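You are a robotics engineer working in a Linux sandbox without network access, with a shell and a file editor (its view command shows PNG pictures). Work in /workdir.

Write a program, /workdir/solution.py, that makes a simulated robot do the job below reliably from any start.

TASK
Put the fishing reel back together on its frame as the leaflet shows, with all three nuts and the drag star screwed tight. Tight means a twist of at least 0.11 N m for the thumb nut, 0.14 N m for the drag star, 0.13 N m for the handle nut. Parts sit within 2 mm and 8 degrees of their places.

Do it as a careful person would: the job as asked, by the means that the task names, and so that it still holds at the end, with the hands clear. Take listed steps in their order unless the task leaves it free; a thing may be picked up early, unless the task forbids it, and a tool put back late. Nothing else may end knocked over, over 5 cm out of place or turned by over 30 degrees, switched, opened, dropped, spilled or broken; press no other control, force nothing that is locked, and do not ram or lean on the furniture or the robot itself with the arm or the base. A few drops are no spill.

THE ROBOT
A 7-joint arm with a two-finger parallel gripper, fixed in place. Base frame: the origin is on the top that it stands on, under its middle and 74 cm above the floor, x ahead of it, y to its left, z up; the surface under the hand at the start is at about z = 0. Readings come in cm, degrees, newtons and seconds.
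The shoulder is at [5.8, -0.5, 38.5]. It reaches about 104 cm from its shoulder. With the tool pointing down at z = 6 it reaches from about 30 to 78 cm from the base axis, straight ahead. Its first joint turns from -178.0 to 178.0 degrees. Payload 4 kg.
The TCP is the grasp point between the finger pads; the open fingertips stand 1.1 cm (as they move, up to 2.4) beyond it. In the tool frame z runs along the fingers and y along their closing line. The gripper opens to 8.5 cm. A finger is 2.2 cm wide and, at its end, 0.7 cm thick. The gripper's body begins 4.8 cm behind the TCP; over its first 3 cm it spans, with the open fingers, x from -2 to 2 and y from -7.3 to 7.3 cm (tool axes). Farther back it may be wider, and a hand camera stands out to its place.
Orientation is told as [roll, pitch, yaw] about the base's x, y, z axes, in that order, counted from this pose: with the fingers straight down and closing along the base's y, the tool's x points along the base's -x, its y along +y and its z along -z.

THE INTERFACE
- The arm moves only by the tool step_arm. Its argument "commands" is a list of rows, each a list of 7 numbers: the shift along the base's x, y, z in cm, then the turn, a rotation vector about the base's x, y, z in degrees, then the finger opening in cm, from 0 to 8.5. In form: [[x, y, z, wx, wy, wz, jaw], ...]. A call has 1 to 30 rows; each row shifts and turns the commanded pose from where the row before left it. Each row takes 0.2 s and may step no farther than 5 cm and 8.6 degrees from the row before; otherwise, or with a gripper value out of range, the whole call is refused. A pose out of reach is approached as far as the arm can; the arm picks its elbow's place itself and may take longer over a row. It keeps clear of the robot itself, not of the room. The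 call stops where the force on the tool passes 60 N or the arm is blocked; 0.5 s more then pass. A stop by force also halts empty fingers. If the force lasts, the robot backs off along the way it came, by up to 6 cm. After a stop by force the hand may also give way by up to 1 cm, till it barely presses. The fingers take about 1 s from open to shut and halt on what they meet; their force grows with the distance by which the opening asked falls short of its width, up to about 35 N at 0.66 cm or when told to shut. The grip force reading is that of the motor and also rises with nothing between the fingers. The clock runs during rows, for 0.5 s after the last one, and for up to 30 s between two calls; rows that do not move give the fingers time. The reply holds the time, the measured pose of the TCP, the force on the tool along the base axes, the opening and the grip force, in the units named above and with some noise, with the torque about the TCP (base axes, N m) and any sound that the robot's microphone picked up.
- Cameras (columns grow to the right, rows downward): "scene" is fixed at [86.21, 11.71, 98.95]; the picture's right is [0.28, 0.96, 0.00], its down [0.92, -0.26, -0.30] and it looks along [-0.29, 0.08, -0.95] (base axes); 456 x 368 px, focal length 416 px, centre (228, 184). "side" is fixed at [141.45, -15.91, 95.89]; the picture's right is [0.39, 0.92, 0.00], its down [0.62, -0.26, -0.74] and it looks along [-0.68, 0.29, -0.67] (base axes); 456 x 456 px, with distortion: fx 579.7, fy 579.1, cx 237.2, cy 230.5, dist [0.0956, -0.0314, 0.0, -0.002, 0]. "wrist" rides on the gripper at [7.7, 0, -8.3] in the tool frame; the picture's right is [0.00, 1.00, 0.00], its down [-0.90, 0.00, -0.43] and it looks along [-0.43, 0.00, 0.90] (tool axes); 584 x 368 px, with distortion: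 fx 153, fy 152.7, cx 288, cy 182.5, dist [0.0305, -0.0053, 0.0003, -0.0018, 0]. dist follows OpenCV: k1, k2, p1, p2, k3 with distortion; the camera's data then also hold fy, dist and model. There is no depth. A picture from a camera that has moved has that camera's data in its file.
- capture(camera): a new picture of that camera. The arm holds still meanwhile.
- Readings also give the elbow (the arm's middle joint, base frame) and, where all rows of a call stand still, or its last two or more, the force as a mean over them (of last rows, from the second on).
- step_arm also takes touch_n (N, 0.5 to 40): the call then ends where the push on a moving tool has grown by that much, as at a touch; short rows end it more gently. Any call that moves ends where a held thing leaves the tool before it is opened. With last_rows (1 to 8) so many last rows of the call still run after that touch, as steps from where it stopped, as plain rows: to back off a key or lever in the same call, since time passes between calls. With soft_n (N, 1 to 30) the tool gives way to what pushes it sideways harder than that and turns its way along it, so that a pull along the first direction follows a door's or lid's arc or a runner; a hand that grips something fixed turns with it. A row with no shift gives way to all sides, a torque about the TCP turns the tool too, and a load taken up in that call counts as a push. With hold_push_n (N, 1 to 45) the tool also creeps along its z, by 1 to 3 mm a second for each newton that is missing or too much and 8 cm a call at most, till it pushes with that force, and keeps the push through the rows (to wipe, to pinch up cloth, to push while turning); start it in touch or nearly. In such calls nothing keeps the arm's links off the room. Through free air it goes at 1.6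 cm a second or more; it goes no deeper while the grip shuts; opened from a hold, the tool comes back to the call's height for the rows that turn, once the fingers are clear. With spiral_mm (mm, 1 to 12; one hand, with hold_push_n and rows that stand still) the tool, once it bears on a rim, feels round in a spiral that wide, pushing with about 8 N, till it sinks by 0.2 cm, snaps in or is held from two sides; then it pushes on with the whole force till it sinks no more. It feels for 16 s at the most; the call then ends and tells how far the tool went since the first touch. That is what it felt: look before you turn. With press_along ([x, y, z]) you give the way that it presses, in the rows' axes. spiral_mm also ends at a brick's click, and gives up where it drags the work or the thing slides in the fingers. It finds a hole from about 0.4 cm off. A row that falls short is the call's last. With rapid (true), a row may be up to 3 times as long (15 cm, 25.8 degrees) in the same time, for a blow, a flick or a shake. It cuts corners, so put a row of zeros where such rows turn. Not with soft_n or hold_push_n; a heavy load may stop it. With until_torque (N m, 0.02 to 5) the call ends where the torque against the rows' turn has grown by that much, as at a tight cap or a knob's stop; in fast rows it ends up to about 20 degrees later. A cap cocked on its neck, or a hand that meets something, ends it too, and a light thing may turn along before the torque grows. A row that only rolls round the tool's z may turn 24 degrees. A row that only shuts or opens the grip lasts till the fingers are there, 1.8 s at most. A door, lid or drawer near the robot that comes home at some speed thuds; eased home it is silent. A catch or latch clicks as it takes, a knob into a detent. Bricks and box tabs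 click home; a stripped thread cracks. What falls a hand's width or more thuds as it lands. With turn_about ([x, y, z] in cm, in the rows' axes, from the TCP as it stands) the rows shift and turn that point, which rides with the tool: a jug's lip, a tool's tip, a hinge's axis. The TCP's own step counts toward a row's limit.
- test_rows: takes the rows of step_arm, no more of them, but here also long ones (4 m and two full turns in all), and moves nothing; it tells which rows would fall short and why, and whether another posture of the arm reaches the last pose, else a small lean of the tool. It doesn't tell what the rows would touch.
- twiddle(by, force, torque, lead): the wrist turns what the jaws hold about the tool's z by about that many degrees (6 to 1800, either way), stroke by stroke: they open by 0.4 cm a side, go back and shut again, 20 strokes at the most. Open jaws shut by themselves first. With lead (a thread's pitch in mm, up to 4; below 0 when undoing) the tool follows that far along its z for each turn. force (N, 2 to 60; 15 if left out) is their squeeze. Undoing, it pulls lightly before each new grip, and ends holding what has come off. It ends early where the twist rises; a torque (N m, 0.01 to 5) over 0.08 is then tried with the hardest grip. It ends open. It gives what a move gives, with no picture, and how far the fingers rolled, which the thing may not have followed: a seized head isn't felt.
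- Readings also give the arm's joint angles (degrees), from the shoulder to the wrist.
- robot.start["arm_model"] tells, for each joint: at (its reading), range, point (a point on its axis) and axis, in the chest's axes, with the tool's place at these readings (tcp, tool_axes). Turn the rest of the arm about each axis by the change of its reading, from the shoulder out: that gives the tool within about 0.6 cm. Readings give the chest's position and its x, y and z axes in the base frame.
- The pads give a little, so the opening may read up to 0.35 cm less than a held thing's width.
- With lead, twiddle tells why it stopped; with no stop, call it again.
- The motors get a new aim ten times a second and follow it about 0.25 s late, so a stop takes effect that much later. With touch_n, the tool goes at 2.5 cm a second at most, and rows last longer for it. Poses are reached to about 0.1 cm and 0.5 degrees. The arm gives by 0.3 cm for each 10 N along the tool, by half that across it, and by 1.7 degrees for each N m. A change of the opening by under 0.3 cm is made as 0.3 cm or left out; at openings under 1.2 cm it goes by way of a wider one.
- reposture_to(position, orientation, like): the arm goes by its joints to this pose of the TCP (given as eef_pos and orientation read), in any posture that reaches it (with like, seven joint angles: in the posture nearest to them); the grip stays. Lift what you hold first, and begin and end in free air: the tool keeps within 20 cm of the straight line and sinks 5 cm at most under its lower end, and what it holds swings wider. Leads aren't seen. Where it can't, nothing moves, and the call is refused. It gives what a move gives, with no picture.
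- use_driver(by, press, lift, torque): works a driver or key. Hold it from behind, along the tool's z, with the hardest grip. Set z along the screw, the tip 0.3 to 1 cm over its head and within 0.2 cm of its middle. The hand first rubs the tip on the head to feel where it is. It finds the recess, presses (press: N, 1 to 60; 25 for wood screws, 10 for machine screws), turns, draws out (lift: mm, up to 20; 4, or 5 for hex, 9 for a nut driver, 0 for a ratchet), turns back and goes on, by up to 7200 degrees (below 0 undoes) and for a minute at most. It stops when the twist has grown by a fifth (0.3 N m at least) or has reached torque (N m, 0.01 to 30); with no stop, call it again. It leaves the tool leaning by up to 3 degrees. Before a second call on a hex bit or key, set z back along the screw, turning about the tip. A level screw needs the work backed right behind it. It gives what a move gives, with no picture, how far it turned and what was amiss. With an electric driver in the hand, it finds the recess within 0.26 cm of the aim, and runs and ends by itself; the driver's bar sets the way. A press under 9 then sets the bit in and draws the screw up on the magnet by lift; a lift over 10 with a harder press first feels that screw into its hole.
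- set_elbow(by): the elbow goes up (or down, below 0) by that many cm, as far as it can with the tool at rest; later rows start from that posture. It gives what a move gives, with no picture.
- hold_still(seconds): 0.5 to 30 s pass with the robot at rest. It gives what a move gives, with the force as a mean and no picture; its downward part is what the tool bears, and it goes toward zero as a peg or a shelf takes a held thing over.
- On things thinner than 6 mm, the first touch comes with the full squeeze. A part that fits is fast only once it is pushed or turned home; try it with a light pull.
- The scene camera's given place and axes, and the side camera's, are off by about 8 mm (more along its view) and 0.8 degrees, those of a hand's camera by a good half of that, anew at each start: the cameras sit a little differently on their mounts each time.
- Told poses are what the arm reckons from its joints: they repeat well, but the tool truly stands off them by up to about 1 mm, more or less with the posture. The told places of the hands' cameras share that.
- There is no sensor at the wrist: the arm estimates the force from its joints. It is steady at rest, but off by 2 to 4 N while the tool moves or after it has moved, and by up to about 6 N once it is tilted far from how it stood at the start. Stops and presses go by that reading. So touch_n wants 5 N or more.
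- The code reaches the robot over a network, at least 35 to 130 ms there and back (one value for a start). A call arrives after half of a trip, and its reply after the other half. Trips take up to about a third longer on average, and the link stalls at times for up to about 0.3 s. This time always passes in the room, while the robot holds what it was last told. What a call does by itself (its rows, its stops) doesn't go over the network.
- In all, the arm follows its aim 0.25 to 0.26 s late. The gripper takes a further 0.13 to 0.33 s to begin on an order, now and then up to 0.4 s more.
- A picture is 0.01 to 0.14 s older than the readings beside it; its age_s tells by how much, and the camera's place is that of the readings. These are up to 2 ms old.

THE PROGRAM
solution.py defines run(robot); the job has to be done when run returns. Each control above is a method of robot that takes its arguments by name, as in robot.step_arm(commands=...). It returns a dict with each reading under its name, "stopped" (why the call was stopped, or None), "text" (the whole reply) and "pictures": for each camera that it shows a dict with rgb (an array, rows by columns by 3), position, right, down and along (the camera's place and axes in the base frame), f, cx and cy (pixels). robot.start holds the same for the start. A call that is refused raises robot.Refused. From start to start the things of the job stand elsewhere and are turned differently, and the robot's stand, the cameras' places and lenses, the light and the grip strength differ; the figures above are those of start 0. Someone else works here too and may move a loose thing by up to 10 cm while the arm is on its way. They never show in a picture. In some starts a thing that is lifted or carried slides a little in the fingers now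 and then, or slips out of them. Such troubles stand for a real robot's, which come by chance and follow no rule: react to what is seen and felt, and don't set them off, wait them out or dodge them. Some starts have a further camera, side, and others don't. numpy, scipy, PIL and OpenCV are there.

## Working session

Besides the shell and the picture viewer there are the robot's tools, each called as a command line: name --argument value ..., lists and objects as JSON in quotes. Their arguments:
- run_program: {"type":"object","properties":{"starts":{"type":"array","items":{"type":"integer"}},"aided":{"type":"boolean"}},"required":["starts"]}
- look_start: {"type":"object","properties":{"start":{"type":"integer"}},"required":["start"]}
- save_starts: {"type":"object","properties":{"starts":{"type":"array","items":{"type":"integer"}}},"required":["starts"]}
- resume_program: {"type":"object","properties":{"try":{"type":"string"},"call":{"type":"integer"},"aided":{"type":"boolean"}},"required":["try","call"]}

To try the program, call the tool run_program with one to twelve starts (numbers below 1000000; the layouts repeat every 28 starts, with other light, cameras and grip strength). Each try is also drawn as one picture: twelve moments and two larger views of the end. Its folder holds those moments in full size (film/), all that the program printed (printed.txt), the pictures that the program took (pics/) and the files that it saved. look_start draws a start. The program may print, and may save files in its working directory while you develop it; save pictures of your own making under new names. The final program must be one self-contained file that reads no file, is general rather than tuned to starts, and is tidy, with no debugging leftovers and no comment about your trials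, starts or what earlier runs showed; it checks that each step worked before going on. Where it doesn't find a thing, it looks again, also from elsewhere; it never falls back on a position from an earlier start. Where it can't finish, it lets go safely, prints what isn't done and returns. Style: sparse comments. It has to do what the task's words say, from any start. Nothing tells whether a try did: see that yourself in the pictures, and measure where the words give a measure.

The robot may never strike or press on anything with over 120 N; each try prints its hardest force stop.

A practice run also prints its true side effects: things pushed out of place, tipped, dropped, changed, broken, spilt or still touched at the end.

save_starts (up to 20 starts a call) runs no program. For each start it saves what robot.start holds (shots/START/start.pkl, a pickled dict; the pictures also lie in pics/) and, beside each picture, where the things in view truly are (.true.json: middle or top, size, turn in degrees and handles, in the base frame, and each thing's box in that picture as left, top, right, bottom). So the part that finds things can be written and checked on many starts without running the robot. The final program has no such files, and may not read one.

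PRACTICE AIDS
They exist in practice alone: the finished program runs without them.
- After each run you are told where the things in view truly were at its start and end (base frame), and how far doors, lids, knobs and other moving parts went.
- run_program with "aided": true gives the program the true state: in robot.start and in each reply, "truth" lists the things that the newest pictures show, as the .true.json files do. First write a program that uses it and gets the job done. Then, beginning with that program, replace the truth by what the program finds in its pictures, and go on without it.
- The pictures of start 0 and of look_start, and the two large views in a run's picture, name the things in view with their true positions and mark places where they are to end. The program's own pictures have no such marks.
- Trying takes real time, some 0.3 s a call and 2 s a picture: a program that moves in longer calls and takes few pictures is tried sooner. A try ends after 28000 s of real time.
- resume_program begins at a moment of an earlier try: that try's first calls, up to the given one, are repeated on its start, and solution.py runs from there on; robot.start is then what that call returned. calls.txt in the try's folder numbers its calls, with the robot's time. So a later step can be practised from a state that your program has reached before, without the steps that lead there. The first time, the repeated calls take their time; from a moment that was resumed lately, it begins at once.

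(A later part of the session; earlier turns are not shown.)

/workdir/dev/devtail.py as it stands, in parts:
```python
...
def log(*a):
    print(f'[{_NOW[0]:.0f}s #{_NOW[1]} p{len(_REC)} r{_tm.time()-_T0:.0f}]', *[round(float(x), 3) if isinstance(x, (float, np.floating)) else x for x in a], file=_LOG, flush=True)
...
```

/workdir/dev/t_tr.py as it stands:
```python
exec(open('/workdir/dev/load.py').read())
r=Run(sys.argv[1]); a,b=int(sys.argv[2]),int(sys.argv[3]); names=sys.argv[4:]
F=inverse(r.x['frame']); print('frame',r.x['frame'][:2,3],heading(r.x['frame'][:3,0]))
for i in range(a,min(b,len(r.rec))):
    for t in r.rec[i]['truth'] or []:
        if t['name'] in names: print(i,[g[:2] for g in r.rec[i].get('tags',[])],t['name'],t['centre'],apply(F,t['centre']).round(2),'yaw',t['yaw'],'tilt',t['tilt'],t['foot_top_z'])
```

run_program --starts '[0,1,3,5,6,8,14,17,18,21,23,25]' --aided true

```text
start 0: the program ran to its end; ended at 554 s after 275 calls; force stops 0; side effects: none; picture: runs/017_start0/film.png
truly, at the start (base frame, cm): line spool middle [50.5, 41.7, 4.1], turned 149.0 degrees; bridge plate middle [42.1, -0.6, 3.7], turned -93.0 degrees; pinion middle [22.5, 18.6, 0.7], turned 43.0 degrees; main gear middle [36.6, 13.0, 0.5], turned -36.0 degrees; drag washer middle [28.8, 21.4, 1.7], turned 37.0 degrees; drag sleeve middle [51.5, 15.1, 1.4], turned -96.0 degrees; side cover middle [68.2, 30.7, 1.9], turned -14.0 degrees; paddle handle middle [87.2, 33.7, 1.6], turned -126.0 degrees; thumb nut middle [77.4, 40.8, 0.8], turned 115.0 degrees; thumb nut middle [59.1, 33.3, 0.8], turned -134.0 degrees; drag star middle [78.7, 20.9, 0.5], turned -134.0 degrees; handle nut middle [58.0, 14.3, 0.9], turned -89.0 degrees
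truly, at the end (base frame, cm): line spool middle [50.0, 29.0, 6.6], turned 119.0 degrees; bridge plate middle [45.4, 8.8, 1.1], turned -155.0 degrees; pinion middle [22.5, 18.6, 0.7], turned 43.0 degrees; main gear middle [36.5, 12.9, 0.5], turned -36.0 degrees; drag washer middle [28.8, 21.4, 1.7], turned 37.0 degrees; drag sleeve middle [51.5, 15.1, 1.4], turned -96.0 degrees; side cover middle [68.2, 30.7, 1.9], turned -14.0 degrees; paddle handle middle [87.2, 33.7, 1.6], turned -126.0 degrees; thumb nut middle [77.4, 40.8, 0.8], turned 115.0 degrees; thumb nut middle [59.1, 33.3, 0.8], turned -134.0 degrees; drag star middle [78.7, 20.9, 0.5], turned -134.0 degrees; handle nut middle [58.0, 14.3, 0.9], turned -89.0 degrees; washer peg middle [28.8, 21.4, 1.1], turned 37.0 degrees; spool block middle [31.0, 37.0, 0.7], turned 0.0 degrees
EXC in run
    try: dev_main(Proxy(robot))
         ~~~~~~~~^^^^^^^^^^^^^^
  File "solution.py", line 1581, in dev_main
    job.complete(thing, seat)
    ~~~~~~~~~~~~^^^^^^^^^^^^^
  File "solution.py", line 1483, in complete
    raise Impasse(reason)
<run_path>.Impasse: the grip missed the bridge plate

start 1: the program ran to its end; ended at 1718 s after 995 calls; force stops 0; side effects: none; picture: runs/017_start1/film.png
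truly, at the start (base frame, cm): line spool middle [44.7, 31.0, 4.1], turned -170.0 degrees; bridge plate middle [52.5, 60.2, 3.7], turned -137.0 degrees; pinion middle [17.5, 41.7, 0.7], turned 156.0 degrees; main gear middle [36.0, 63.7, 0.5], turned 85.0 degrees; drag washer middle [34.6, 53.3, 1.7], turned -68.0 degrees; drag sleeve middle [20.8, 26.4, 1.4], turned -158.0 degrees; side cover middle [29.8, 2.8, 1.9], turned -124.0 degrees; paddle handle middle [45.4, -10.4, 1.6], turned 53.0 degrees; thumb nut middle [20.8, 33.6, 0.8], turned -112.0 degrees; thumb nut middle [36.6, -9.4, 0.8], turned 126.0 degrees; drag star middle [18.1, 9.2, 0.5], turned -4.0 degrees; handle nut middle [33.2, 13.0, 0.9], turned 85.0 degrees; spool block middle [42.0, 44.0, 0.7], turned -90.0 degrees; washer peg middle [34.6, 53.3, 1.1], turned -68.0 degrees
truly, at the end (base frame, cm): line spool middle [34.0, 25.0, 6.6], turned -140.0 degrees; bridge plate middle [33.6, 25.0, 12.1], turned -89.0 degrees; pinion middle [33.9, 25.1, 9.6], turned 52.0 degrees; main gear middle [31.3, 25.0, 9.4], turned 29.0 degrees; drag washer middle [31.3, 25.0, 10.1], turned -16.0 degrees; drag sleeve middle [31.3, 25.0, 11.6], turned 11.0 degrees; side cover middle [33.6, 25.0, 10.8], turned -91.0 degrees; paddle handle middle [45.4, -10.4, 1.6], turned 53.0 degrees; thumb nut middle [20.8, 33.6, 0.8], turned -112.0 degrees; thumb nut middle [36.6, -9.4, 0.8], turned 126.0 degrees; drag star middle [18.1, 9.2, 0.5], turned -4.0 degrees; handle nut middle [33.2, 13.0, 0.9], turned 85.0 degrees; spool block middle [42.0, 44.0, 0.7], turned -90.0 degrees; leaflet middle [63.8, 21.5, 13.3], turned -91.0 degrees; washer peg middle [34.6, 53.3, 1.1], turned -68.0 degrees
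done

start 3: the program ran to its end; ended at 1835 s after 1051 calls; force stops 0; side effects: none; picture: runs/017_start3/film.png
truly, at the start (base frame, cm): line spool middle [46.2, 44.8, 4.1], turned -29.0 degrees; bridge plate middle [84.4, 20.5, 3.7], turned -100.0 degrees; pinion middle [27.0, 23.1, 0.7], turned -65.0 degrees; main gear middle [62.3, 55.2, 0.5], turned 37.0 degrees; drag washer middle [78.2, 50.0, 1.7], turned 163.0 degrees; drag sleeve middle [35.5, 47.9, 1.4], turned -134.0 degrees; side cover middle [0.4, 35.8, 1.9], turned -155.0 degrees; paddle handle middle [25.2, 60.8, 1.6], turned -73.0 degrees; thumb nut middle [32.8, 32.7, 0.8], turned 166.0 degrees; thumb nut middle [34.2, 55.7, 0.8], turned -78.0 degrees; drag star middle [28.0, 45.4, 0.5], turned -156.0 degrees; handle nut middle [54.5, 36.0, 0.9], turned -84.0 degrees
truly, at the end (base frame, cm): line spool middle [45.0, 36.1, 6.6], turned -77.0 degrees; bridge plate middle [44.9, 36.3, 12.1], turned -180.0 degrees; pinion middle [44.9, 36.0, 9.6], turned -49.0 degrees; main gear middle [44.9, 38.6, 9.4], turned 84.0 degrees; drag washer middle [44.9, 38.6, 10.1], turned 166.0 degrees; drag sleeve middle [44.9, 38.7, 11.6], turned -135.0 degrees; side cover middle [45.0, 36.4, 10.8], turned 179.0 degrees; paddle handle middle [25.2, 60.8, 1.6], turned -73.0 degrees; thumb nut middle [32.8, 32.7, 0.8], turned 166.0 degrees; thumb nut middle [34.2, 55.7, 0.8], turned -78.0 degrees; drag star middle [28.0, 45.4, 0.5], turned -156.0 degrees; handle nut middle [54.5, 36.0, 0.9], turned -84.0 degrees; spool block middle [64.0, 28.0, 0.7], turned -180.0 degrees; leaflet middle [44.5, 4.2, 13.3], turned -179.0 degrees; washer peg middle [78.2, 50.0, 1.1], turned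 163.0 degrees
done

start 5: the program ran to its end; ended at 1772 s after 1025 calls; force stops 0; side effects: none; picture: runs/017_start5/film.png
truly, at the start (base frame, cm): line spool middle [34.0, 28.1, 4.1], turned -169.0 degrees; bridge plate middle [12.1, 47.1, 3.7], turned -145.0 degrees; pinion middle [47.4, 11.9, 0.7], turned 135.0 degrees; main gear middle [39.0, 16.9, 0.5], turned -32.0 degrees; drag washer middle [17.8, 28.2, 1.7], turned 9.0 degrees; drag sleeve middle [69.3, 20.1, 1.4], turned 24.0 degrees; side cover middle [56.0, 39.0, 1.9], turned -76.0 degrees; paddle handle middle [80.4, 43.4, 1.6], turned 44.0 degrees; thumb nut middle [65.6, 35.5, 0.8], turned 107.0 degrees; thumb nut middle [54.4, 19.2, 0.8], turned 174.0 degrees; drag star middle [83.2, 25.9, 0.5], turned 149.0 degrees; handle nut middle [73.9, 32.0, 0.9], turned 53.0 degrees; leaflet middle [42.2, 59.7, 13.3], turned 5.0 degrees
truly, at the end (base frame, cm): line spool middle [45.0, 29.0, 6.6], turned 161.0 degrees; bridge plate middle [45.1, 28.6, 12.1], turned 0.0 degrees; pinion middle [45.0, 28.9, 9.6], turned 178.0 degrees; main gear middle [45.0, 26.3, 9.4], turned 28.0 degrees; drag washer middle [45.0, 26.3, 10.1], turned -14.0 degrees; drag sleeve middle [45.0, 26.3, 11.6], turned 44.0 degrees; side cover middle [45.1, 28.6, 10.8], turned 0.0 degrees; paddle handle middle [80.4, 43.4, 1.6], turned 44.0 degrees; thumb nut middle [65.6, 35.5, 0.8], turned 107.0 degrees; thumb nut middle [54.4, 19.2, 0.8], turned 174.0 degrees; drag star middle [83.2, 25.9, 0.5], turned 149.0 degrees; handle nut middle [73.9, 32.0, 0.9], turned 53.0 degrees; spool block middle [26.0, 37.0, 0.7], turned 0.0 degrees; washer peg middle [17.8, 28.2, 1.1], turned 9.0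 degrees; leaflet middle [42.2, 59.7, 13.3], turned 5.0 degrees
done

start 6: the program ran to its end; ended at 1703 s after 976 calls; force stops 0; side effects: none; picture: runs/017_start6/film.png
truly, at the start (base frame, cm): line spool middle [44.1, -3.1, 4.1], turned 180.0 degrees; bridge plate middle [57.3, -36.4, 3.7], turned -78.0 degrees; pinion middle [80.0, -9.7, 0.7], turned 59.0 degrees; main gear middle [73.3, -21.0, 0.5], turned 140.0 degrees; drag washer middle [76.9, -13.4, 1.7], turned 144.0 degrees; drag sleeve middle [32.5, 16.0, 1.4], turned -18.0 degrees; side cover middle [25.8, 29.4, 1.9], turned -31.0 degrees; paddle handle middle [71.3, 5.9, 1.6], turned -43.0 degrees; thumb nut middle [19.7, 5.3, 0.8], turned -39.0 degrees; thumb nut middle [63.0, -14.2, 0.8], turned -132.0 degrees; drag star middle [40.3, 18.0, 0.5], turned 52.0 degrees; handle nut middle [44.3, 10.0, 0.9], turned -8.0 degrees; leaflet middle [28.2, -23.5, 13.3], turned 140.0 degrees
truly, at the end (base frame, cm): line spool middle [57.3, -6.4, 6.6], turned 149.0 degrees; bridge plate middle [57.5, -6.1, 12.1], turned 134.0 degrees; pinion middle [57.2, -6.4, 9.6], turned -101.0 degrees; main gear middle [59.2, -4.4, 9.4], turned -160.0 degrees; drag washer middle [59.2, -4.5, 10.1], turned 157.0 degrees; drag sleeve middle [59.2, -4.5, 11.6], turned -91.0 degrees; side cover middle [57.5, -6.2, 10.8], turned 135.0 degrees; paddle handle middle [71.3, 5.9, 1.6], turned -43.0 degrees; thumb nut middle [19.7, 5.3, 0.8], turned -39.0 degrees; thumb nut middle [63.0, -14.2, 0.8], turned -132.0 degrees; drag star middle [40.3, 18.0, 0.5], turned 52.0 degrees; handle nut middle [44.3, 10.0, 0.9], turned -8.0 degrees; spool block middle [65.1, -25.5, 0.7], turned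 135.0 degrees; washer peg middle [76.9, -13.4, 1.1], turned 144.0 degrees; leaflet middle [28.2, -23.5, 13.3], turned 140.0 degrees
done

start 8: the program ran to its end; ended at 1622 s after 930 calls; force stops 0; side effects: none; picture: runs/017_start8/film.png
truly, at the start (base frame, cm): line spool middle [12.5, 53.7, 4.1], turned 79.0 degrees; bridge plate middle [17.7, 24.7, 3.7], turned 101.0 degrees; pinion middle [29.3, 40.1, 0.7], turned 46.0 degrees; main gear middle [31.6, 23.8, 0.5], turned -155.0 degrees; drag washer middle [12.1, 36.8, 1.7], turned 30.0 degrees; drag sleeve middle [85.2, 24.7, 1.4], turned -59.0 degrees; side cover middle [58.0, 39.2, 1.9], turned 134.0 degrees; paddle handle middle [50.6, 15.8, 1.6], turned 49.0 degrees; thumb nut middle [52.8, 24.0, 0.8], turned -12.0 degrees; thumb nut middle [56.5, 29.8, 0.8], turned 0.0 degrees; drag star middle [81.1, 51.5, 0.5], turned -37.0 degrees; handle nut middle [63.7, 22.0, 0.9], turned 126.0 degrees
truly, at the end (base frame, cm): line spool middle [40.0, 34.0, 6.6], turned 4.0 degrees; bridge plate middle [39.9, 33.6, 12.1], turned 0.0 degrees; pinion middle [39.9, 34.0, 9.6], turned 93.0 degrees; main gear middle [39.9, 31.3, 9.4], turned -127.0 degrees; drag washer middle [39.9, 31.3, 10.1], turned 17.0 degrees; drag sleeve middle [40.0, 31.3, 11.6], turned -46.0 degrees; side cover middle [40.0, 33.5, 10.8], turned 0.0 degrees; paddle handle middle [50.6, 15.8, 1.6], turned 49.0 degrees; thumb nut middle [52.8, 24.0, 0.8], turned -12.0 degrees; thumb nut middle [56.5, 29.8, 0.8], turned 0.0 degrees; drag star middle [81.1, 51.5, 0.5], turned -37.0 degrees; handle nut middle [63.7, 22.0, 0.9], turned 126.0 degrees; spool block middle [21.0, 42.0, 0.7], turned 0.0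 degrees; washer peg middle [12.1, 36.8, 1.1], turned 30.0 degrees; leaflet middle [51.5, 63.6, 13.3], turned 7.0 degrees
done

start 14: the program ran to its end; ended at 1082 s after 586 calls; force stops 0; side effects: none; picture: runs/017_start14/film.png
truly, at the start (base frame, cm): line spool middle [38.3, 30.0, 4.1], turned -60.0 degrees; bridge plate middle [39.8, 17.9, 3.7], turned -135.0 degrees; pinion middle [43.3, 42.3, 0.7], turned 156.0 degrees; main gear middle [27.9, 12.8, 0.5], turned -149.0 degrees; drag washer middle [22.6, 36.0, 1.7], turned 22.0 degrees; drag sleeve middle [48.2, 48.0, 1.4], turned 94.0 degrees; side cover middle [68.3, 19.9, 1.9], turned -4.0 degrees; paddle handle middle [71.5, 43.8, 1.6], turned 23.0 degrees; thumb nut middle [37.8, 37.3, 0.8], turned 53.0 degrees; thumb nut middle [52.0, 41.6, 0.8], turned 51.0 degrees; drag star middle [82.8, 16.8, 0.5], turned -130.0 degrees; handle nut middle [79.2, 24.4, 0.9], turned -62.0 degrees; spool block middle [31.0, 42.0, 0.7], turned 0.0 degrees
truly, at the end (base frame, cm): line spool middle [50.0, 34.0, 6.6], turned -80.0 degrees; bridge plate middle [50.0, 33.6, 12.1], turned 0.0 degrees; main gear middle [49.9, 31.3, 9.4], turned -95.0 degrees; drag washer middle [49.9, 31.4, 10.1], turned 14.0 degrees; drag sleeve middle [50.0, 31.3, 11.6], turned 125.0 degrees; side cover middle [48.8, 33.2, 11.7], turned 35.0 degrees; paddle handle middle [71.5, 43.8, 1.6], turned 23.0 degrees; thumb nut middle [37.8, 37.3, 0.8], turned 53.0 degrees; thumb nut middle [52.0, 41.6, 0.8], turned 51.0 degrees; drag star middle [82.8, 16.8, 0.5], turned -130.0 degrees; handle nut middle [79.2, 24.4, 0.9], turned -62.0 degrees
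EXC e "solution.py", line 1334, in take
    above = self.locate(thing)
  File "solution.py", line 1191, in locate
    self.seek(thing)
    ~~~~~~~~~^^^^^^^
  File "solution.py", line 1163, in seek
    raise Impasse(f'the {thing.kind.name} was not found')
<run_path>.Impasse: the side cover was not found

start 17: the program ran to its end; ended at 189 s after 79 calls; force stops 0; side effects: none; picture: runs/017_start17/film.png
truly, at the start (base frame, cm): line spool middle [62.8, 49.3, 4.1], turned -149.0 degrees; bridge plate middle [78.5, 19.4, 3.7], turned 41.0 degrees; pinion middle [40.0, 21.1, 0.7], turned -94.0 degrees; main gear middle [40.3, 47.8, 0.5], turned -77.0 degrees; drag washer middle [78.2, 47.7, 1.7], turned 143.0 degrees; drag sleeve middle [10.4, 37.9, 1.4], turned 81.0 degrees; side cover middle [30.0, 52.2, 1.9], turned -69.0 degrees; paddle handle middle [28.7, 31.1, 1.6], turned 175.0 degrees; thumb nut middle [27.0, 41.1, 0.8], turned 22.0 degrees; thumb nut middle [13.1, 48.7, 0.8], turned 175.0 degrees; drag star middle [3.9, 43.8, 0.5], turned 116.0 degrees; handle nut middle [60.3, 35.5, 0.9], turned -136.0 degrees; leaflet middle [41.7, 4.1, 13.3], turned -174.0 degrees
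truly, at the end (base frame, cm): line spool middle [45.0, 36.1, 6.6], turned -164.0 degrees; bridge plate middle [45.0, 36.5, 12.1], turned -180.0 degrees; pinion middle [40.0, 21.1, 0.7], turned -94.0 degrees; main gear middle [40.3, 47.8, 0.5], turned -77.0 degrees; drag washer middle [78.2, 47.7, 1.7], turned 143.0 degrees; drag sleeve middle [10.4, 37.9, 1.4], turned 81.0 degrees; side cover middle [30.0, 52.2, 1.9], turned -69.0 degrees; paddle handle middle [28.7, 31.1, 1.6], turned 175.0 degrees; thumb nut middle [27.0, 41.1, 0.8], turned 22.0 degrees; thumb nut middle [13.1, 48.7, 0.8], turned 175.0 degrees; drag star middle [3.9, 43.8, 0.5], turned 116.0 degrees; handle nut middle [60.3, 35.5, 0.9], turned -136.0 degrees; spool block middle [64.0, 28.0, 0.7], turned -180.0 degrees; leaflet middle [41.7, 4.1, 13.3], turned -174.0 degrees; washer peg middle [78.2, 47.7, 1.1], turned 143.0 degrees
EXC le "solution.py", line 1553, in run
    try: dev_main(Proxy(robot))
         ~~~~~~~~^^^^^^^^^^^^^^
  File "solution.py", line 1585, in dev_main
    ideal = min((h for h, c in holds(thing, g) if c == 0), key=lambda h: abs(wrap(heading(h[:3, 0]) - side)))
ValueError: min() iterable argument is empty

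start 18: the program ran to its end; ended at 1702 s after 987 calls; force stops 0; side effects: none; picture: runs/017_start18/film.png
truly, at the start (base frame, cm): line spool middle [33.6, 16.5, 4.1], turned 96.0 degrees; bridge plate middle [16.3, 40.7, 3.7], turned -159.0 degrees; pinion middle [53.5, 9.0, 0.7], turned 127.0 degrees; main gear middle [39.8, 29.4, 0.5], turned 69.0 degrees; drag washer middle [27.7, 26.9, 1.7], turned 8.0 degrees; drag sleeve middle [57.4, 21.6, 1.4], turned -125.0 degrees; side cover middle [68.3, 17.8, 1.9], turned 128.0 degrees; paddle handle middle [67.6, 45.6, 1.6], turned -163.0 degrees; thumb nut middle [80.1, 23.9, 0.8], turned 6.0 degrees; thumb nut middle [47.7, 21.8, 0.8], turned -142.0 degrees; drag star middle [83.6, 35.0, 0.5], turned 44.0 degrees; handle nut middle [56.1, 41.1, 0.9], turned 104.0 degrees; washer peg middle [27.7, 26.9, 1.1], turned 8.0 degrees; spool block middle [36.0, 37.0, 0.7], turned 0.0 degrees
truly, at the end (base frame, cm): line spool middle [55.0, 29.0, 6.6], turned 82.0 degrees; bridge plate middle [55.0, 28.7, 12.1], turned 0.0 degrees; pinion middle [54.9, 29.0, 9.6], turned 116.0 degrees; main gear middle [54.9, 26.4, 9.4], turned 127.0 degrees; drag washer middle [55.0, 26.4, 10.1], turned 5.0 degrees; drag sleeve middle [54.9, 26.3, 11.6], turned -94.0 degrees; side cover middle [55.1, 28.6, 10.8], turned 0.0 degrees; paddle handle middle [67.6, 45.6, 1.6], turned -163.0 degrees; thumb nut middle [80.1, 23.9, 0.8], turned 6.0 degrees; thumb nut middle [47.7, 21.8, 0.8], turned -142.0 degrees; drag star middle [83.6, 35.0, 0.5], turned 44.0 degrees; handle nut middle [56.1, 41.1, 0.9], turned 104.0 degrees; spool block middle [36.0, 37.0, 0.7], turned 0.0 degrees; washer peg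 middle [27.7, 26.9, 1.1], turned 8.0 degrees; leaflet middle [60.9, 63.3, 13.3], turned 0.0 degrees
done

start 21: the program ran to its end; ended at 1995 s after 1084 calls; force stops 0; side effects: none; picture: runs/017_start21/film.png
truly, at the start (base frame, cm): line spool middle [53.9, 25.5, 4.1], turned -11.0 degrees; bridge plate middle [18.3, 23.0, 3.7], turned -159.0 degrees; pinion middle [45.4, 8.7, 0.7], turned -121.0 degrees; main gear middle [50.8, 0.4, 0.5], turned -54.0 degrees; drag washer middle [29.2, 11.6, 1.7], turned 12.0 degrees; drag sleeve middle [71.9, 9.9, 1.4], turned 3.0 degrees; side cover middle [75.0, 21.1, 1.9], turned 85.0 degrees; paddle handle middle [87.9, 3.7, 1.6], turned 138.0 degrees; thumb nut middle [68.5, 1.6, 0.8], turned 15.0 degrees; thumb nut middle [78.7, 8.4, 0.8], turned -146.0 degrees; drag star middle [75.5, -13.0, 0.5], turned 18.0 degrees; handle nut middle [62.0, 24.3, 0.9], turned -5.0 degrees
truly, at the end (base frame, cm): line spool middle [55.0, 14.0, 6.6], turned -31.0 degrees; bridge plate middle [55.0, 13.7, 12.1], turned 0.0 degrees; pinion middle [55.0, 14.0, 9.6], turned -165.0 degrees; main gear middle [55.0, 11.3, 9.4], turned 35.0 degrees; drag washer middle [55.0, 11.3, 10.1], turned -90.0 degrees; drag sleeve middle [55.0, 11.3, 11.6], turned 0.0 degrees; side cover middle [55.0, 13.5, 10.8], turned 0.0 degrees; paddle handle middle [87.9, 3.7, 1.6], turned 138.0 degrees; thumb nut middle [68.5, 1.6, 0.8], turned 15.0 degrees; thumb nut middle [78.7, 8.4, 0.8], turned -146.0 degrees; drag star middle [75.5, -13.0, 0.5], turned 18.0 degrees; handle nut middle [62.0, 24.3, 0.9], turned -5.0 degrees; spool block middle [36.0, 22.0, 0.7], turned 0.0 degrees; washer peg middle [29.2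, 11.6, 1.1], turned 12.0 degrees; leaflet middle [52.0, 44.0, 13.3], turned 3.0 degrees
done

start 23: the program ran to its end; ended at 1909 s after 1035 calls; force stops 0; side effects: none; picture: runs/017_start23/film.png
truly, at the start (base frame, cm): line spool middle [67.0, -21.4, 4.1], turned 171.0 degrees; bridge plate middle [70.7, -36.7, 3.7], turned -37.0 degrees; pinion middle [64.7, -10.1, 0.7], turned -108.0 degrees; main gear middle [76.4, -10.0, 0.5], turned -25.0 degrees; drag washer middle [77.4, -29.5, 1.7], turned 158.0 degrees; drag sleeve middle [30.3, 2.3, 1.4], turned 17.0 degrees; side cover middle [63.1, 8.3, 1.9], turned 136.0 degrees; paddle handle middle [25.8, 14.1, 1.6], turned -10.0 degrees; thumb nut middle [57.9, -12.1, 0.8], turned 115.0 degrees; thumb nut middle [42.3, 30.5, 0.8], turned 156.0 degrees; drag star middle [43.5, 21.6, 0.5], turned 19.0 degrees; handle nut middle [37.4, 0.2, 0.9], turned 119.0 degrees; leaflet middle [30.5, -25.6, 13.3], turned 138.0 degrees; spool block middle [58.0, -25.5, 0.7], turned 135.0 degrees
truly, at the end (base frame, cm): line spool middle [50.2, -6.4, 6.6], turned 156.0 degrees; bridge plate middle [50.5, -6.1, 12.1], turned 134.0 degrees; pinion middle [50.2, -6.4, 9.6], turned 0.0 degrees; main gear middle [52.1, -4.4, 9.4], turned 40.0 degrees; drag washer middle [52.1, -4.4, 10.1], turned -90.0 degrees; drag sleeve middle [52.1, -4.4, 11.6], turned 2.0 degrees; side cover middle [50.5, -6.1, 10.8], turned 135.0 degrees; paddle handle middle [25.8, 14.1, 1.6], turned -10.0 degrees; thumb nut middle [57.9, -12.1, 0.8], turned 115.0 degrees; thumb nut middle [42.3, 30.5, 0.8], turned 156.0 degrees; drag star middle [43.5, 21.6, 0.5], turned 19.0 degrees; handle nut middle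 [37.4, 0.2, 0.9], turned 119.0 degrees; spool block middle [58.0, -25.5, 0.7], turned 135.0 degrees; leaflet middle [30.5, -25.6, 13.3], turned 138.0 degrees; washer peg middle [77.4, -29.5, 1.1], turned 158.0 degrees
done

start 25: the program ran to its end; ended at 1568 s after 944 calls; force stops 0; side effects: none; picture: runs/017_start25/film.png
truly, at the start (base frame, cm): line spool middle [42.1, -1.9, 4.1], turned 87.0 degrees; bridge plate middle [17.2, 27.2, 3.7], turned 111.0 degrees; pinion middle [61.7, 13.1, 0.7], turned -63.0 degrees; main gear middle [38.8, 10.4, 0.5], turned 25.0 degrees; drag washer middle [17.6, -8.7, 1.7], turned -35.0 degrees; drag sleeve middle [53.4, -12.0, 1.4], turned 40.0 degrees; side cover middle [65.7, 22.8, 1.9], turned -101.0 degrees; paddle handle middle [67.2, -2.7, 1.6], turned 112.0 degrees; thumb nut middle [74.2, 1.9, 0.8], turned 174.0 degrees; thumb nut middle [83.6, 4.1, 0.8], turned 70.0 degrees; drag star middle [90.0, 1.3, 0.5], turned 150.0 degrees; handle nut middle [57.2, 0.3, 0.9], turned -161.0 degrees; leaflet middle [47.4, 42.0, 13.3], turned -3.0 degrees; spool block middle [31.0, 17.0, 0.7], turned 0.0 degrees
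truly, at the end (base frame, cm): line spool middle [50.0, 9.0, 6.6], turned 102.0 degrees; bridge plate middle [50.1, 8.6, 12.1], turned 0.0 degrees; pinion middle [50.0, 9.0, 9.6], turned -139.0 degrees; main gear middle [50.0, 6.3, 9.4], turned 88.0 degrees; drag washer middle [50.0, 6.3, 10.1], turned -44.0 degrees; drag sleeve middle [50.0, 6.3, 11.6], turned 89.0 degrees; side cover middle [50.1, 8.6, 10.8], turned 0.0 degrees; paddle handle middle [67.2, -2.7, 1.6], turned 112.0 degrees; thumb nut middle [74.2, 1.9, 0.8], turned 174.0 degrees; thumb nut middle [83.6, 4.1, 0.8], turned 70.0 degrees; drag star middle [90.0, 1.3, 0.5], turned 150.0 degrees; handle nut middle [57.2, 0.3, 0.9], turned -161.0 degrees; spool block middle [31.0, 17.0, 0.7], turned 0.0 degrees; leaflet middle [47.4, 42.0, 13.3], turned -3.0 degrees; washer peg middle [17.6, -8.7, 1.1], turned -35.0 degrees
done
```

```bash
cd /workdir; python - <<'E'
import re,glob,collections
st=collections.defaultdict(list)
for f in sorted(glob.glob('runs/017_*/log.txt')):
    for l in open(f):
        m=re.search(r'TRIAL cover (\w) before (\S+) after (\S+) dt (\S+) drift (\S+) tilt (\S+) r (\S+) yaw (\S+) T (\S+) res (\S+) (\S+) \[(\S+), (\S+)\]',l)
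        if m: st[m[1]].append([float(x) for x in m.groups()[1:]]+[int(f.split('start')[1].split('/')[0])])
import numpy as np
np.set_printoptions(precision=2,suppress=True,linewidth=200)
for k in sorted(st):
    a=np.array(st[k]); hang=a[:,0]>.03; bad=(a[:,11]>12.7)|(a[:,9]>0)
    print(k,'n',len(a),'flagged',hang.sum(),'bad|flag',(bad&hang).sum(),'bad|unflag',(bad&~hang).sum(),'dt',a[:,2].mean().round(1),'drift',a[:,3].mean().round(2),a[:,3].max(),'tilt',abs(a[:,4]).max(),'after good',np.percentile(a[~bad,1],[0,50,100]),'after bad',a[bad,1], a[bad,-1])
E
grep -h "TROUBLE\|SLIP" runs/017_*/log.txt | sed 's/^\[[^]]*\] //' | cut -c1-60| sort | uniq -c
```

```text
A n 44 flagged 23 bad|flag 0 bad|unflag 2 dt 13.7 drift 0.12 0.26 tilt 1.1 after good [-0.25 -0.15  0.  ] after bad [-0.19 -0.19] [5. 6.]
B n 36 flagged 20 bad|flag 4 bad|unflag 0 dt 6.0 drift 0.05 0.09 tilt 0.3 after good [-0.19 -0.04  0.1 ] after bad [0.07 0.12 0.05 0.07] [18. 25.  3.  5.]
C n 44 flagged 23 bad|flag 0 bad|unflag 0 dt 6.0 drift 0.04 0.1 tilt 0.6 after good [-0.19 -0.09  0.  ] after bad [] []
D n 45 flagged 23 bad|flag 1 bad|unflag 0 dt 6.0 drift 0.06 0.13 tilt 0.3 after good [-0.2  -0.05 -0.01] after bad [0.14] [23.]
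E n 57 flagged 28 bad|flag 0 bad|unflag 0 dt 6.0 drift 0.05 0.11 tilt 0.7 after good [-0.31 -0.16 -0.06] after bad [] []
F n 49 flagged 21 bad|flag 4 bad|unflag 0 dt 6.0 drift 0.06 0.16 tilt 0.4 after good [-0.28 -0.07  0.15] after bad [0.01 0.06 0.08 0.09] [18. 25.  5.  8.]
      1 SLIP
      1 SLIP bridge plate [51.76 21.4  23.98]
      1 SLIP drag sleeve [50.52 41.76 15.28]
      9 TROUBLE Trouble('the bridge plate did not go on')
      2 TROUBLE the bridge plate did not go on
      7 TROUBLE the bridge plate has moved
      1 TROUBLE the drag washer slid in the fingers
      4 TROUBLE the grip missed the bridge plate
      1 TROUBLE the line spool slid in the fingers
      1 TROUBLE the main gear has moved
      1 TROUBLE the pinion has moved
      1 TROUBLE the side cover slid in the fingers
```

```bash
cd /workdir; grep -v "   \. " runs/017_start0/log.txt | cut -c1-200 | sed -n 15,75p
```

```text
[88s #31 p15 r278] found pinion [22.51 18.64  0.  ] 0.0 1.0 0.552
[118s #33 p16 r299] confirm line spool [50.39 41.82  0.  ] moved 0.039 up 1.0 score 0.731 1 
[118s #33 p16 r300] grasp line spool direct True tilt 0.0 0.0 opening 1.88 of 12 r 60.978
[123s #36 p17 r305] confirm line spool [50.4  41.83  0.  ] moved 0.011 up 1.0 score 0.713 2 
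[128s #40 p18 r309] gripped line spool 0.75 0.065
[137s #45 p19 r325] slide line spool 0.177 0.176 0.0
[146s #49 p19 r337] foot line spool 0.02
[154s #55 p20 r347] confirm bridge plate [42.37 -0.5   0.  ] moved 0.157 up 1.0 score 0.889 1 
[154s #55 p20 r347] grasp bridge plate direct True tilt 0.0 0.0 opening 1.9 of 12 r 35.978
[158s #59 p21 r352] confirm bridge plate [42.37 -0.5   0.  ] moved 0.006 up 1.0 score 0.847 2 
[166s #66 p22 r360] gripped bridge plate 0.81 0.126
[177s #71 p23 r378] slide bridge plate 0.101 -0.061 0.0
[181s #73 p23 r382] foot bridge plate 2.17
[189s #75 p23 r392] SPIRAL bridge plate 1.6 0.327
[196s #81 p23 r404] foot bridge plate 2.515
[201s #83 p23 r413] SPIRAL bridge plate 0.859 0.179
[207s #86 p23 r423] foot bridge plate 1.385
[211s #88 p23 r429] SPIRAL bridge plate 0.79 0.275
[220s #94 p23 r442] foot bridge plate 0.735
[234s #96 p23 r467] SPIRAL bridge plate -0.294 3.331
[236s #97 p23 r470] TROUBLE the bridge plate did not go on
[236s #97 p23 r471] STAGE bridge plate [52.93  2.06  0.  ] 1.0
[258s #110 p26 r503] confirm bridge plate [53.58  3.46  0.  ] moved 1.136 up 1.0 score 0.817 3 (0,)
[258s #110 p26 r503] grasp bridge plate direct True tilt 0.0 0.0 opening 1.9 of 12 r 47.489
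[265s #114 p27 r511] confirm bridge plate [53.56  3.46  0.  ] moved 0.016 up 1.0 score 0.852 2 
[270s #118 p28 r516] gripped bridge plate 0.81 0.042
[276s #121 p28 r525] SLIP bridge plate [51.76 21.4  23.98]
[276s #121 p28 r525] SEEK bridge plate [51.76 21.4   0.  ]
[293s #127 p31 r551] found bridge plate [36.76 10.18  0.  ] -52.477 1.0 0.381
[303s #131 p33 r564] confirm bridge plate [37.77 10.37  0.  ] moved 1.025 up 1.0 score 0.298 2 (0,)
[303s #131 p33 r564] confirm main gear [36.14 12.75  0.  ] moved 0.637 up 1.0 score 0.174 1 
[303s #131 p33 r567] grasp bridge plate direct True tilt 0.0 0.0 opening 1.9 of 340 r 33.211
[316s #135 p34 r580] confirm bridge plate [37.69 10.1   0.  ] moved 0.279 up 1.0 score 0.285 2 
[326s #143 p34 r591] TROUBLE the grip missed the bridge plate
[332s #148 p36 r601] confirm bridge plate [38.88 10.2   0.  ] moved 1.188 up 1.0 score 0.325 2 (0,)
[332s #148 p36 r601] confirm main gear [37.4  12.57  0.  ] moved 0.919 up 1.0 score 0.046 1 
[332s #148 p36 r603] grasp bridge plate direct True tilt 16.0 16.0 opening 1.9 of 319 r 34.056
[349s #152 p37 r615] confirm bridge plate [39.1  9.7  0. ] moved 0.546 up 1.0 score 0.257 2 
[349s #152 p37 r615] TROUBLE the bridge plate has moved
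[364s #159 p40 r632] confirm bridge plate [39.94  9.29  0.  ] moved 0.929 up 1.0 score 0.289 3 (0,)
[364s #159 p40 r632] confirm main gear [36.43 13.01  0.  ] moved 0.257 up 1.0 score 0.511 1 
[364s #159 p40 r633] grasp bridge plate direct True tilt 0.0 0.0 opening 1.9 of 68 r 34.805
[377s #163 p41 r641] confirm bridge plate [40.08  9.45  0.  ] moved 0.22 up 1.0 score 0.299 2 
[386s #169 p41 r649] TROUBLE the grip missed the bridge plate
[397s #176 p44 r662] confirm bridge plate [39.53 10.03  0.  ] moved 0.799 up 1.0 score 0.215 3 (0,)
[397s #176 p44 r662] SEEK bridge plate [39.69  9.4   0.  ]
[420s #183 p47 r683] found bridge plate [44.55 10.78  0.  ] 122.598 1.0 0.506
[436s #189 p50 r697] confirm bridge plate [44.83 10.83  0.  ] moved 0.28 up 1.0 score 0.417 3 (0,)
[436s #189 p50 r698] grasp bridge plate direct True tilt 0.0 0.0 opening 1.9 of 12 r 40.697
[444s #193 p51 r703] confirm bridge plate [44.68 10.44  0.  ] moved 0.417 up 1.0 score 0.325 2 
[444s #193 p51 r703] TROUBLE the bridge plate has moved
[452s #201 p54 r715] confirm bridge plate [44.77 10.85  0.  ] moved 0.424 up 1.0 score 0.42 3 (0,)
[452s #201 p54 r715] grasp bridge plate direct True tilt 0.0 0.0 opening 1.9 of 12 r 40.641
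[460s #205 p55 r721] confirm bridge plate [44.6  10.48  0.  ] moved 0.411 up 1.0 score 0.335 2 
[460s #205 p55 r721] TROUBLE the bridge plate has moved
[469s #213 p58 r732] confirm bridge plate [44.85 10.84  0.  ] moved 0.439 up 1.0 score 0.417 3 (0,)
[469s #213 p58 r732] grasp bridge plate direct True tilt 0.0 0.0 opening 1.9 of 12 r 40.722
[477s #217 p59 r738] confirm bridge plate [44.69 10.45  0.  ] moved 0.42 up 1.0 score 0.322 2 
[477s #217 p59 r738] TROUBLE the bridge plate has moved
[485s #224 p62 r750] confirm bridge plate [45.17 10.83  0.  ] moved 0.609 up 1.0 score 0.416 3 (0,)
[485s #224 p62 r751] grasp bridge plate direct True tilt 0.0 0.0 opening 1.9 of 12 r 40.356
```

```bash
cd /workdir; awk '/gripped bridge plate/{f=1} f{print} /SEEK/{if(f)exit}' runs/017_start0/log.txt | cut -c1-330 | sed 's/ q \[[^]]*\]//' | head -48; python dev/t_tr.py 017_start0 20 34 "bridge plate"
```

```text
[166s #66 p22 r360] gripped bridge plate 0.81 0.126
[167s #67 p22 r363]    . step 3  p [39.64, -0.37, 4.89] o [0.3, -0.1, 177.6] F [-1.6, 2.6, 0.4] w 0.81 g 34.7 
[169s #68 p22 r365]    . step 3  p [39.5, -0.37, 13.86] o [0.3, -0.1, 177.6] F [0.6, 0.9, 0.4] w 0.81 g 34.6 
[173s #69 p22 r371]    . repo 0  p [49.84, 26.24, 26.73] o [0.2, -0.1, -89.4] F [0.2, 0.6, 1.8] w 0.81 g 35.2 
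[177s #70 p22 r376]    . step 3 {'touch_n': 8.0} p [49.88, 26.22, 17.77] o [0.2, -0.1, -89.5] F [-0.7, 1.5, 2.0] w 0.81 g 34.6 
[177s #71 p23 r378] slide bridge plate 0.101 -0.061 0.0
[178s #72 p23 r379]    . step 1  p [49.9, 26.23, 17.79] o [0.2, -0.1, -89.5] F [-0.7, 1.6, 2.0] w 0.81 g 34.7 ['mean force: [-0.8, 1.54, 2.08]']
[181s #73 p23 r382]    . step 16 {'touch_n': 8.0} p [49.97, 26.01, 14.2] o [0.2, -0.4, -89.6] F [-0.4, -0.5, 1.2] w 0.81 g 34.5 ["stopped in row 12: the force on the tool changed by as much as was asked; the commanded pose now lies on the row's line, as far along as the tool got"]
[181s #73 p23 r382] foot bridge plate 2.17
[188s #74 p23 r390]    . step 3 {'hold_push_n': 10, 'spiral_mm': 4, 'press_along': [0, 0, -1]} p [50.0, 25.94, 13.59] o [0.2, 0.4, -89.8] F [-0.4, 0.2, 2.9] w 0.81 g 34.8 ['mean force: [-0.32, -1.36, 9.28]', 'the tool went since the first touch: [0.0, -0.05, -0.27]', 'stopped in row 3: it sank and b
[189s #75 p23 r392]    . step 5 {'touch_n': 8.0} p [50.0, 25.94, 13.59] o [0.2, 0.4, -89.8] F [-0.1, 1.0, 2.9] w 0.81 g 34.8 ["stopped in row 3: the force on the tool changed by as much as was asked; the commanded pose now lies on the row's line, as far along as the tool got"]
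[189s #75 p23 r392] SPIRAL bridge plate 1.6 0.327
[190s #76 p23 r396]    . step 5  p [49.98, 25.96, 17.81] o [0.2, 0.4, -89.8] F [-0.3, -0.6, 1.0] w 0.81 g 33.9 
[191s #77 p23 r397]    . step 1  p [50.07, 26.28, 17.84] o [0.1, -0.1, -88.9] F [-0.4, 0.2, 1.0] w 0.81 g 34.7 
[192s #78 p23 r399]    . step 1  p [50.04, 26.2, 17.75] o [0.2, 0.3, -89.0] F [-0.7, -0.1, 1.4] w 0.81 g 34.5 
[193s #79 p23 r399]    . step 1  p [50.07, 26.29, 17.86] o [0.1, -0.2, -88.4] F [0.2, 0.0, 0.7] w 0.81 g 34.9 
[194s #80 p23 r400]    . step 1  p [50.03, 26.2, 17.78] o [0.2, 0.2, -89.0] F [-0.2, 1.7, 0.8] w 0.81 g 35.0 
[196s #81 p23 r404]    . step 16 {'touch_n': 8.0} p [50.06, 26.19, 14.5] o [0.5, 0.5, -89.0] F [0.4, 0.7, -1.4] w 0.81 g 34.8 ["stopped in row 11: the force on the tool changed by as much as was asked; the commanded pose now lies on the row's line, as far along as the tool got"]
[196s #81 p23 r404] foot bridge plate 2.515
[200s #82 p23 r410]    . step 3 {'hold_push_n': 10, 'spiral_mm': 4, 'press_along': [0, 0, -1]} p [50.0, 26.08, 12.68] o [-0.1, 3.9, -90.3] F [0.2, 1.3, 1.4] w 0.81 g 34.8 ['mean force: [-0.29, -0.23, 5.52]', 'the tool went since the first touch: [-0.11, -0.07, -1.36]', 'stopped in row 3: it sank and
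[201s #83 p23 r413]    . step 4 {'touch_n': 8.0} p [50.0, 26.08, 12.67] o [-0.1, 3.9, -90.3] F [-0.1, 0.8, 2.0] w 0.81 g 34.8 ["stopped in row 3: the force on the tool changed by as much as was asked; the commanded pose now lies on the row's line, as far along as the tool got"]
[201s #83 p23 r413] SPIRAL bridge plate 0.859 0.179
[203s #84 p23 r416]    . step 6  p [49.97, 26.04, 17.84] o [0.0, 3.8, -90.3] F [-0.5, -0.3, 0.5] w 0.81 g 35.0 
[204s #85 p23 r418]    . step 1  p [49.82, 26.35, 17.79] o [0.2, -0.1, -90.4] F [0.0, 1.9, 1.2] w 0.81 g 35.2 
[207s #86 p23 r423]    . step 16 {'touch_n': 8.0} p [49.87, 26.25, 13.39] o [0.0, 0.1, -90.2] F [-1.9, -0.5, 1.8] w 0.81 g 34.7 ["stopped in row 14: the force on the tool changed by as much as was asked; the commanded pose now lies on the row's line, as far along as the tool got"]
[207s #86 p23 r423] foot bridge plate 1.385
[210s #87 p23 r427]    . step 3 {'hold_push_n': 10, 'spiral_mm': 4, 'press_along': [0, 0, -1]} p [49.99, 26.15, 12.72] o [0.5, 1.6, -89.6] F [-0.7, -0.1, 3.0] w 0.81 g 34.7 ['mean force: [-0.1, -1.31, 6.28]', 'the tool went since the first touch: [0.09, -0.06, -0.7]', 'stopped in row 3: it sank and 
[211s #88 p23 r429]    . step 3 {'touch_n': 8.0} p [49.99, 26.15, 12.72] o [0.5, 1.6, -89.6] F [-1.1, 0.5, 3.2] w 0.81 g 34.6 ["stopped in row 3: the force on the tool changed by as much as was asked; the commanded pose now lies on the row's line, as far along as the tool got"]
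[211s #88 p23 r429] SPIRAL bridge plate 0.79 0.275
[213s #89 p23 r432]    . step 6  p [49.97, 26.2, 17.81] o [0.5, 1.6, -89.6] F [-1.7, -0.2, 0.0] w 0.81 g 34.7 
[214s #90 p23 r433]    . step 1  p [49.83, 26.12, 17.77] o [0.1, 0.0, -89.7] F [-0.4, 0.4, 1.5] w 0.81 g 35.5 
[215s #91 p23 r434]    . step 1  p [49.86, 26.24, 17.79] o [0.1, 0.1, -89.6] F [-0.1, 1.5, 1.8] w 0.81 g 34.6 
[215s #92 p23 r435]    . step 1  p [49.81, 26.11, 17.84] o [0.6, -0.1, -89.6] F [-0.6, 0.7, 2.3] w 0.81 g 35.1 
[216s #93 p23 r436]    . step 1  p [49.82, 26.1, 17.83] o [0.1, 0.0, -89.6] F [0.1, 1.6, 0.4] w 0.81 g 35.1 
[220s #94 p23 r442]    . step 16 {'touch_n': 8.0} p [49.96, 26.2, 12.74] o [0.4, 0.1, -89.6] F [1.5, 2.8, 1.2] w 0.81 g 34.8 ["stopped in row 16: the force on the tool changed by as much as was asked; the commanded pose now lies on the row's line, as far along as the tool got"]
[220s #94 p23 r442] foot bridge plate 0.735
[232s #95 p23 r464]    . step 3 {'hold_push_n': 10, 'spiral_mm': 4, 'press_along': [0, 0, -1]} p [49.89, 22.77, 9.46] o [-0.4, -1.2, -90.1] F [-0.4, -0.4, 1.0] w 0.81 g 35.0 ['mean force: [0.18, 0.22, 8.01]', 'the tool went since the first touch: [-0.08, -3.4, -3.27]', 'stopped in row 3: it sank and
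[234s #96 p23 r467]    . step 6 {'touch_n': 8.0} p [49.91, 22.82, 11.77] o [-0.3, -1.1, -90.1] F [-0.9, 1.9, 0.0] w 0.81 g 34.5 
[234s #96 p23 r467] SPIRAL bridge plate -0.294 3.331
[236s #97 p23 r470]    . step 7  p [49.9, 22.81, 17.97] o [-0.4, -1.1, -90.1] F [-2.3, 0.5, -1.1] w 0.81 g 35.3 
[236s #97 p23 r470] TROUBLE the bridge plate did not go on
[236s #97 p23 r471] STAGE bridge plate [52.93  2.06  0.  ] 1.0
[238s #98 p23 r474]    . step 3  p [49.86, 22.82, 26.88] o [-0.4, -1.1, -90.1] F [-2.8, 0.7, 0.6] w 0.81 g 34.9 
[241s #99 p23 r478]    . repo 0  p [51.64, -0.02, 11.72] o [0.3, 0.3, -119.8] F [-0.2, 1.2, 0.5] w 0.81 g 34.9 
[246s #100 p23 r485]    . step 22 {'touch_n': 8.0} p [51.68, 0.01, 4.86] o [0.3, 0.3, -119.7] F [-1.5, 0.9, 2.8] w 0.81 g 34.8 ["stopped in row 20: the force on the tool changed by as much as was asked; the commanded pose now lies on the row's line, as far along as the tool got"]
[247s #101 p23 r486]    . step 1  p [51.68, 0.01, 4.85] o [0.3, 0.3, -119.7] F [-1.3, 0.9, 2.6] w 1.89 g 0.0 ['mean force: [-1.29, 0.89, 2.63]']
[247s #102 p23 r487]    . step 1  p [51.63, 0.01, 5.86] o [0.3, 0.3, -119.7] F [-0.8, 0.3, 1.7] w 1.89 g 0.0 
[249s #103 p23 r488]    . step 2  p [51.65, -0.05, 11.89] o [0.3, 0.3, -119.7] F [-1.1, 0.9, 0.3] w 1.89 g 0.0 
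frame [49.935 29.065] 0.23853493380411242
20 [('pre', 'bridge plate')] bridge plate [42.1, -0.6, 3.7] [ -7.96 -29.63   3.7 ] yaw -93.0 tilt 0 [0.0, 7.3]
21 [('hand', 'bridge plate')] bridge plate [42.1, -0.5, 3.7] [ -7.96 -29.53   3.7 ] yaw -94.0 tilt 0 [0.0, 7.3]
22 [('hand', 'bridge plate')] bridge plate [49.9, 28.7, 17.8] [-0.04 -0.36 17.8 ] yaw -1.0 tilt 0 [14.2, 21.5]
23 [('look', 'bridge plate')] bridge plate [53.4, 3.0, 3.7] [  3.36 -26.08   3.7 ] yaw -29.0 tilt 0 [0.0, 7.3]
24 [] bridge plate [53.4, 3.0, 3.7] [  3.36 -26.08   3.7 ] yaw -29.0 tilt 0 [0.0, 7.3]
25 [] bridge plate [53.4, 3.0, 3.7] [  3.36 -26.08   3.7 ] yaw -29.0 tilt 0 [0.0, 7.3]
26 [('pre', 'bridge plate')] bridge plate [53.4, 3.0, 3.7] [  3.36 -26.08   3.7 ] yaw -29.0 tilt 0 [0.0, 7.3]
27 [('hand', 'bridge plate')] bridge plate [53.5, 3.0, 3.7] [  3.46 -26.08   3.7 ] yaw -28.0 tilt 0 [0.0, 7.3]
28 [] bridge plate [36.7, 9.3, 2.9] [-13.32 -19.71   2.9 ] yaw -72.0 tilt 109 [-4.4, 10.2]
29 [] bridge plate [36.7, 9.3, 2.9] [-13.32 -19.71   2.9 ] yaw -72.0 tilt 109 [-4.4, 10.2]
30 [] bridge plate [36.7, 9.3, 2.9] [-13.32 -19.71   2.9 ] yaw -72.0 tilt 109 [-4.4, 10.2]
31 [('look', 'bridge plate')] bridge plate [36.7, 9.3, 2.9] [-13.32 -19.71   2.9 ] yaw -72.0 tilt 109 [-4.4, 10.2]
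32 [] bridge plate [36.7, 9.3, 2.9] [-13.32 -19.71   2.9 ] yaw -72.0 tilt 109 [-4.4, 10.2]
33 [('pre', 'bridge plate')] bridge plate [38.9, 8.1, 1.8] [-11.12 -20.92   1.8 ] yaw -165.0 tilt 126 [-4.9, 8.5]
```

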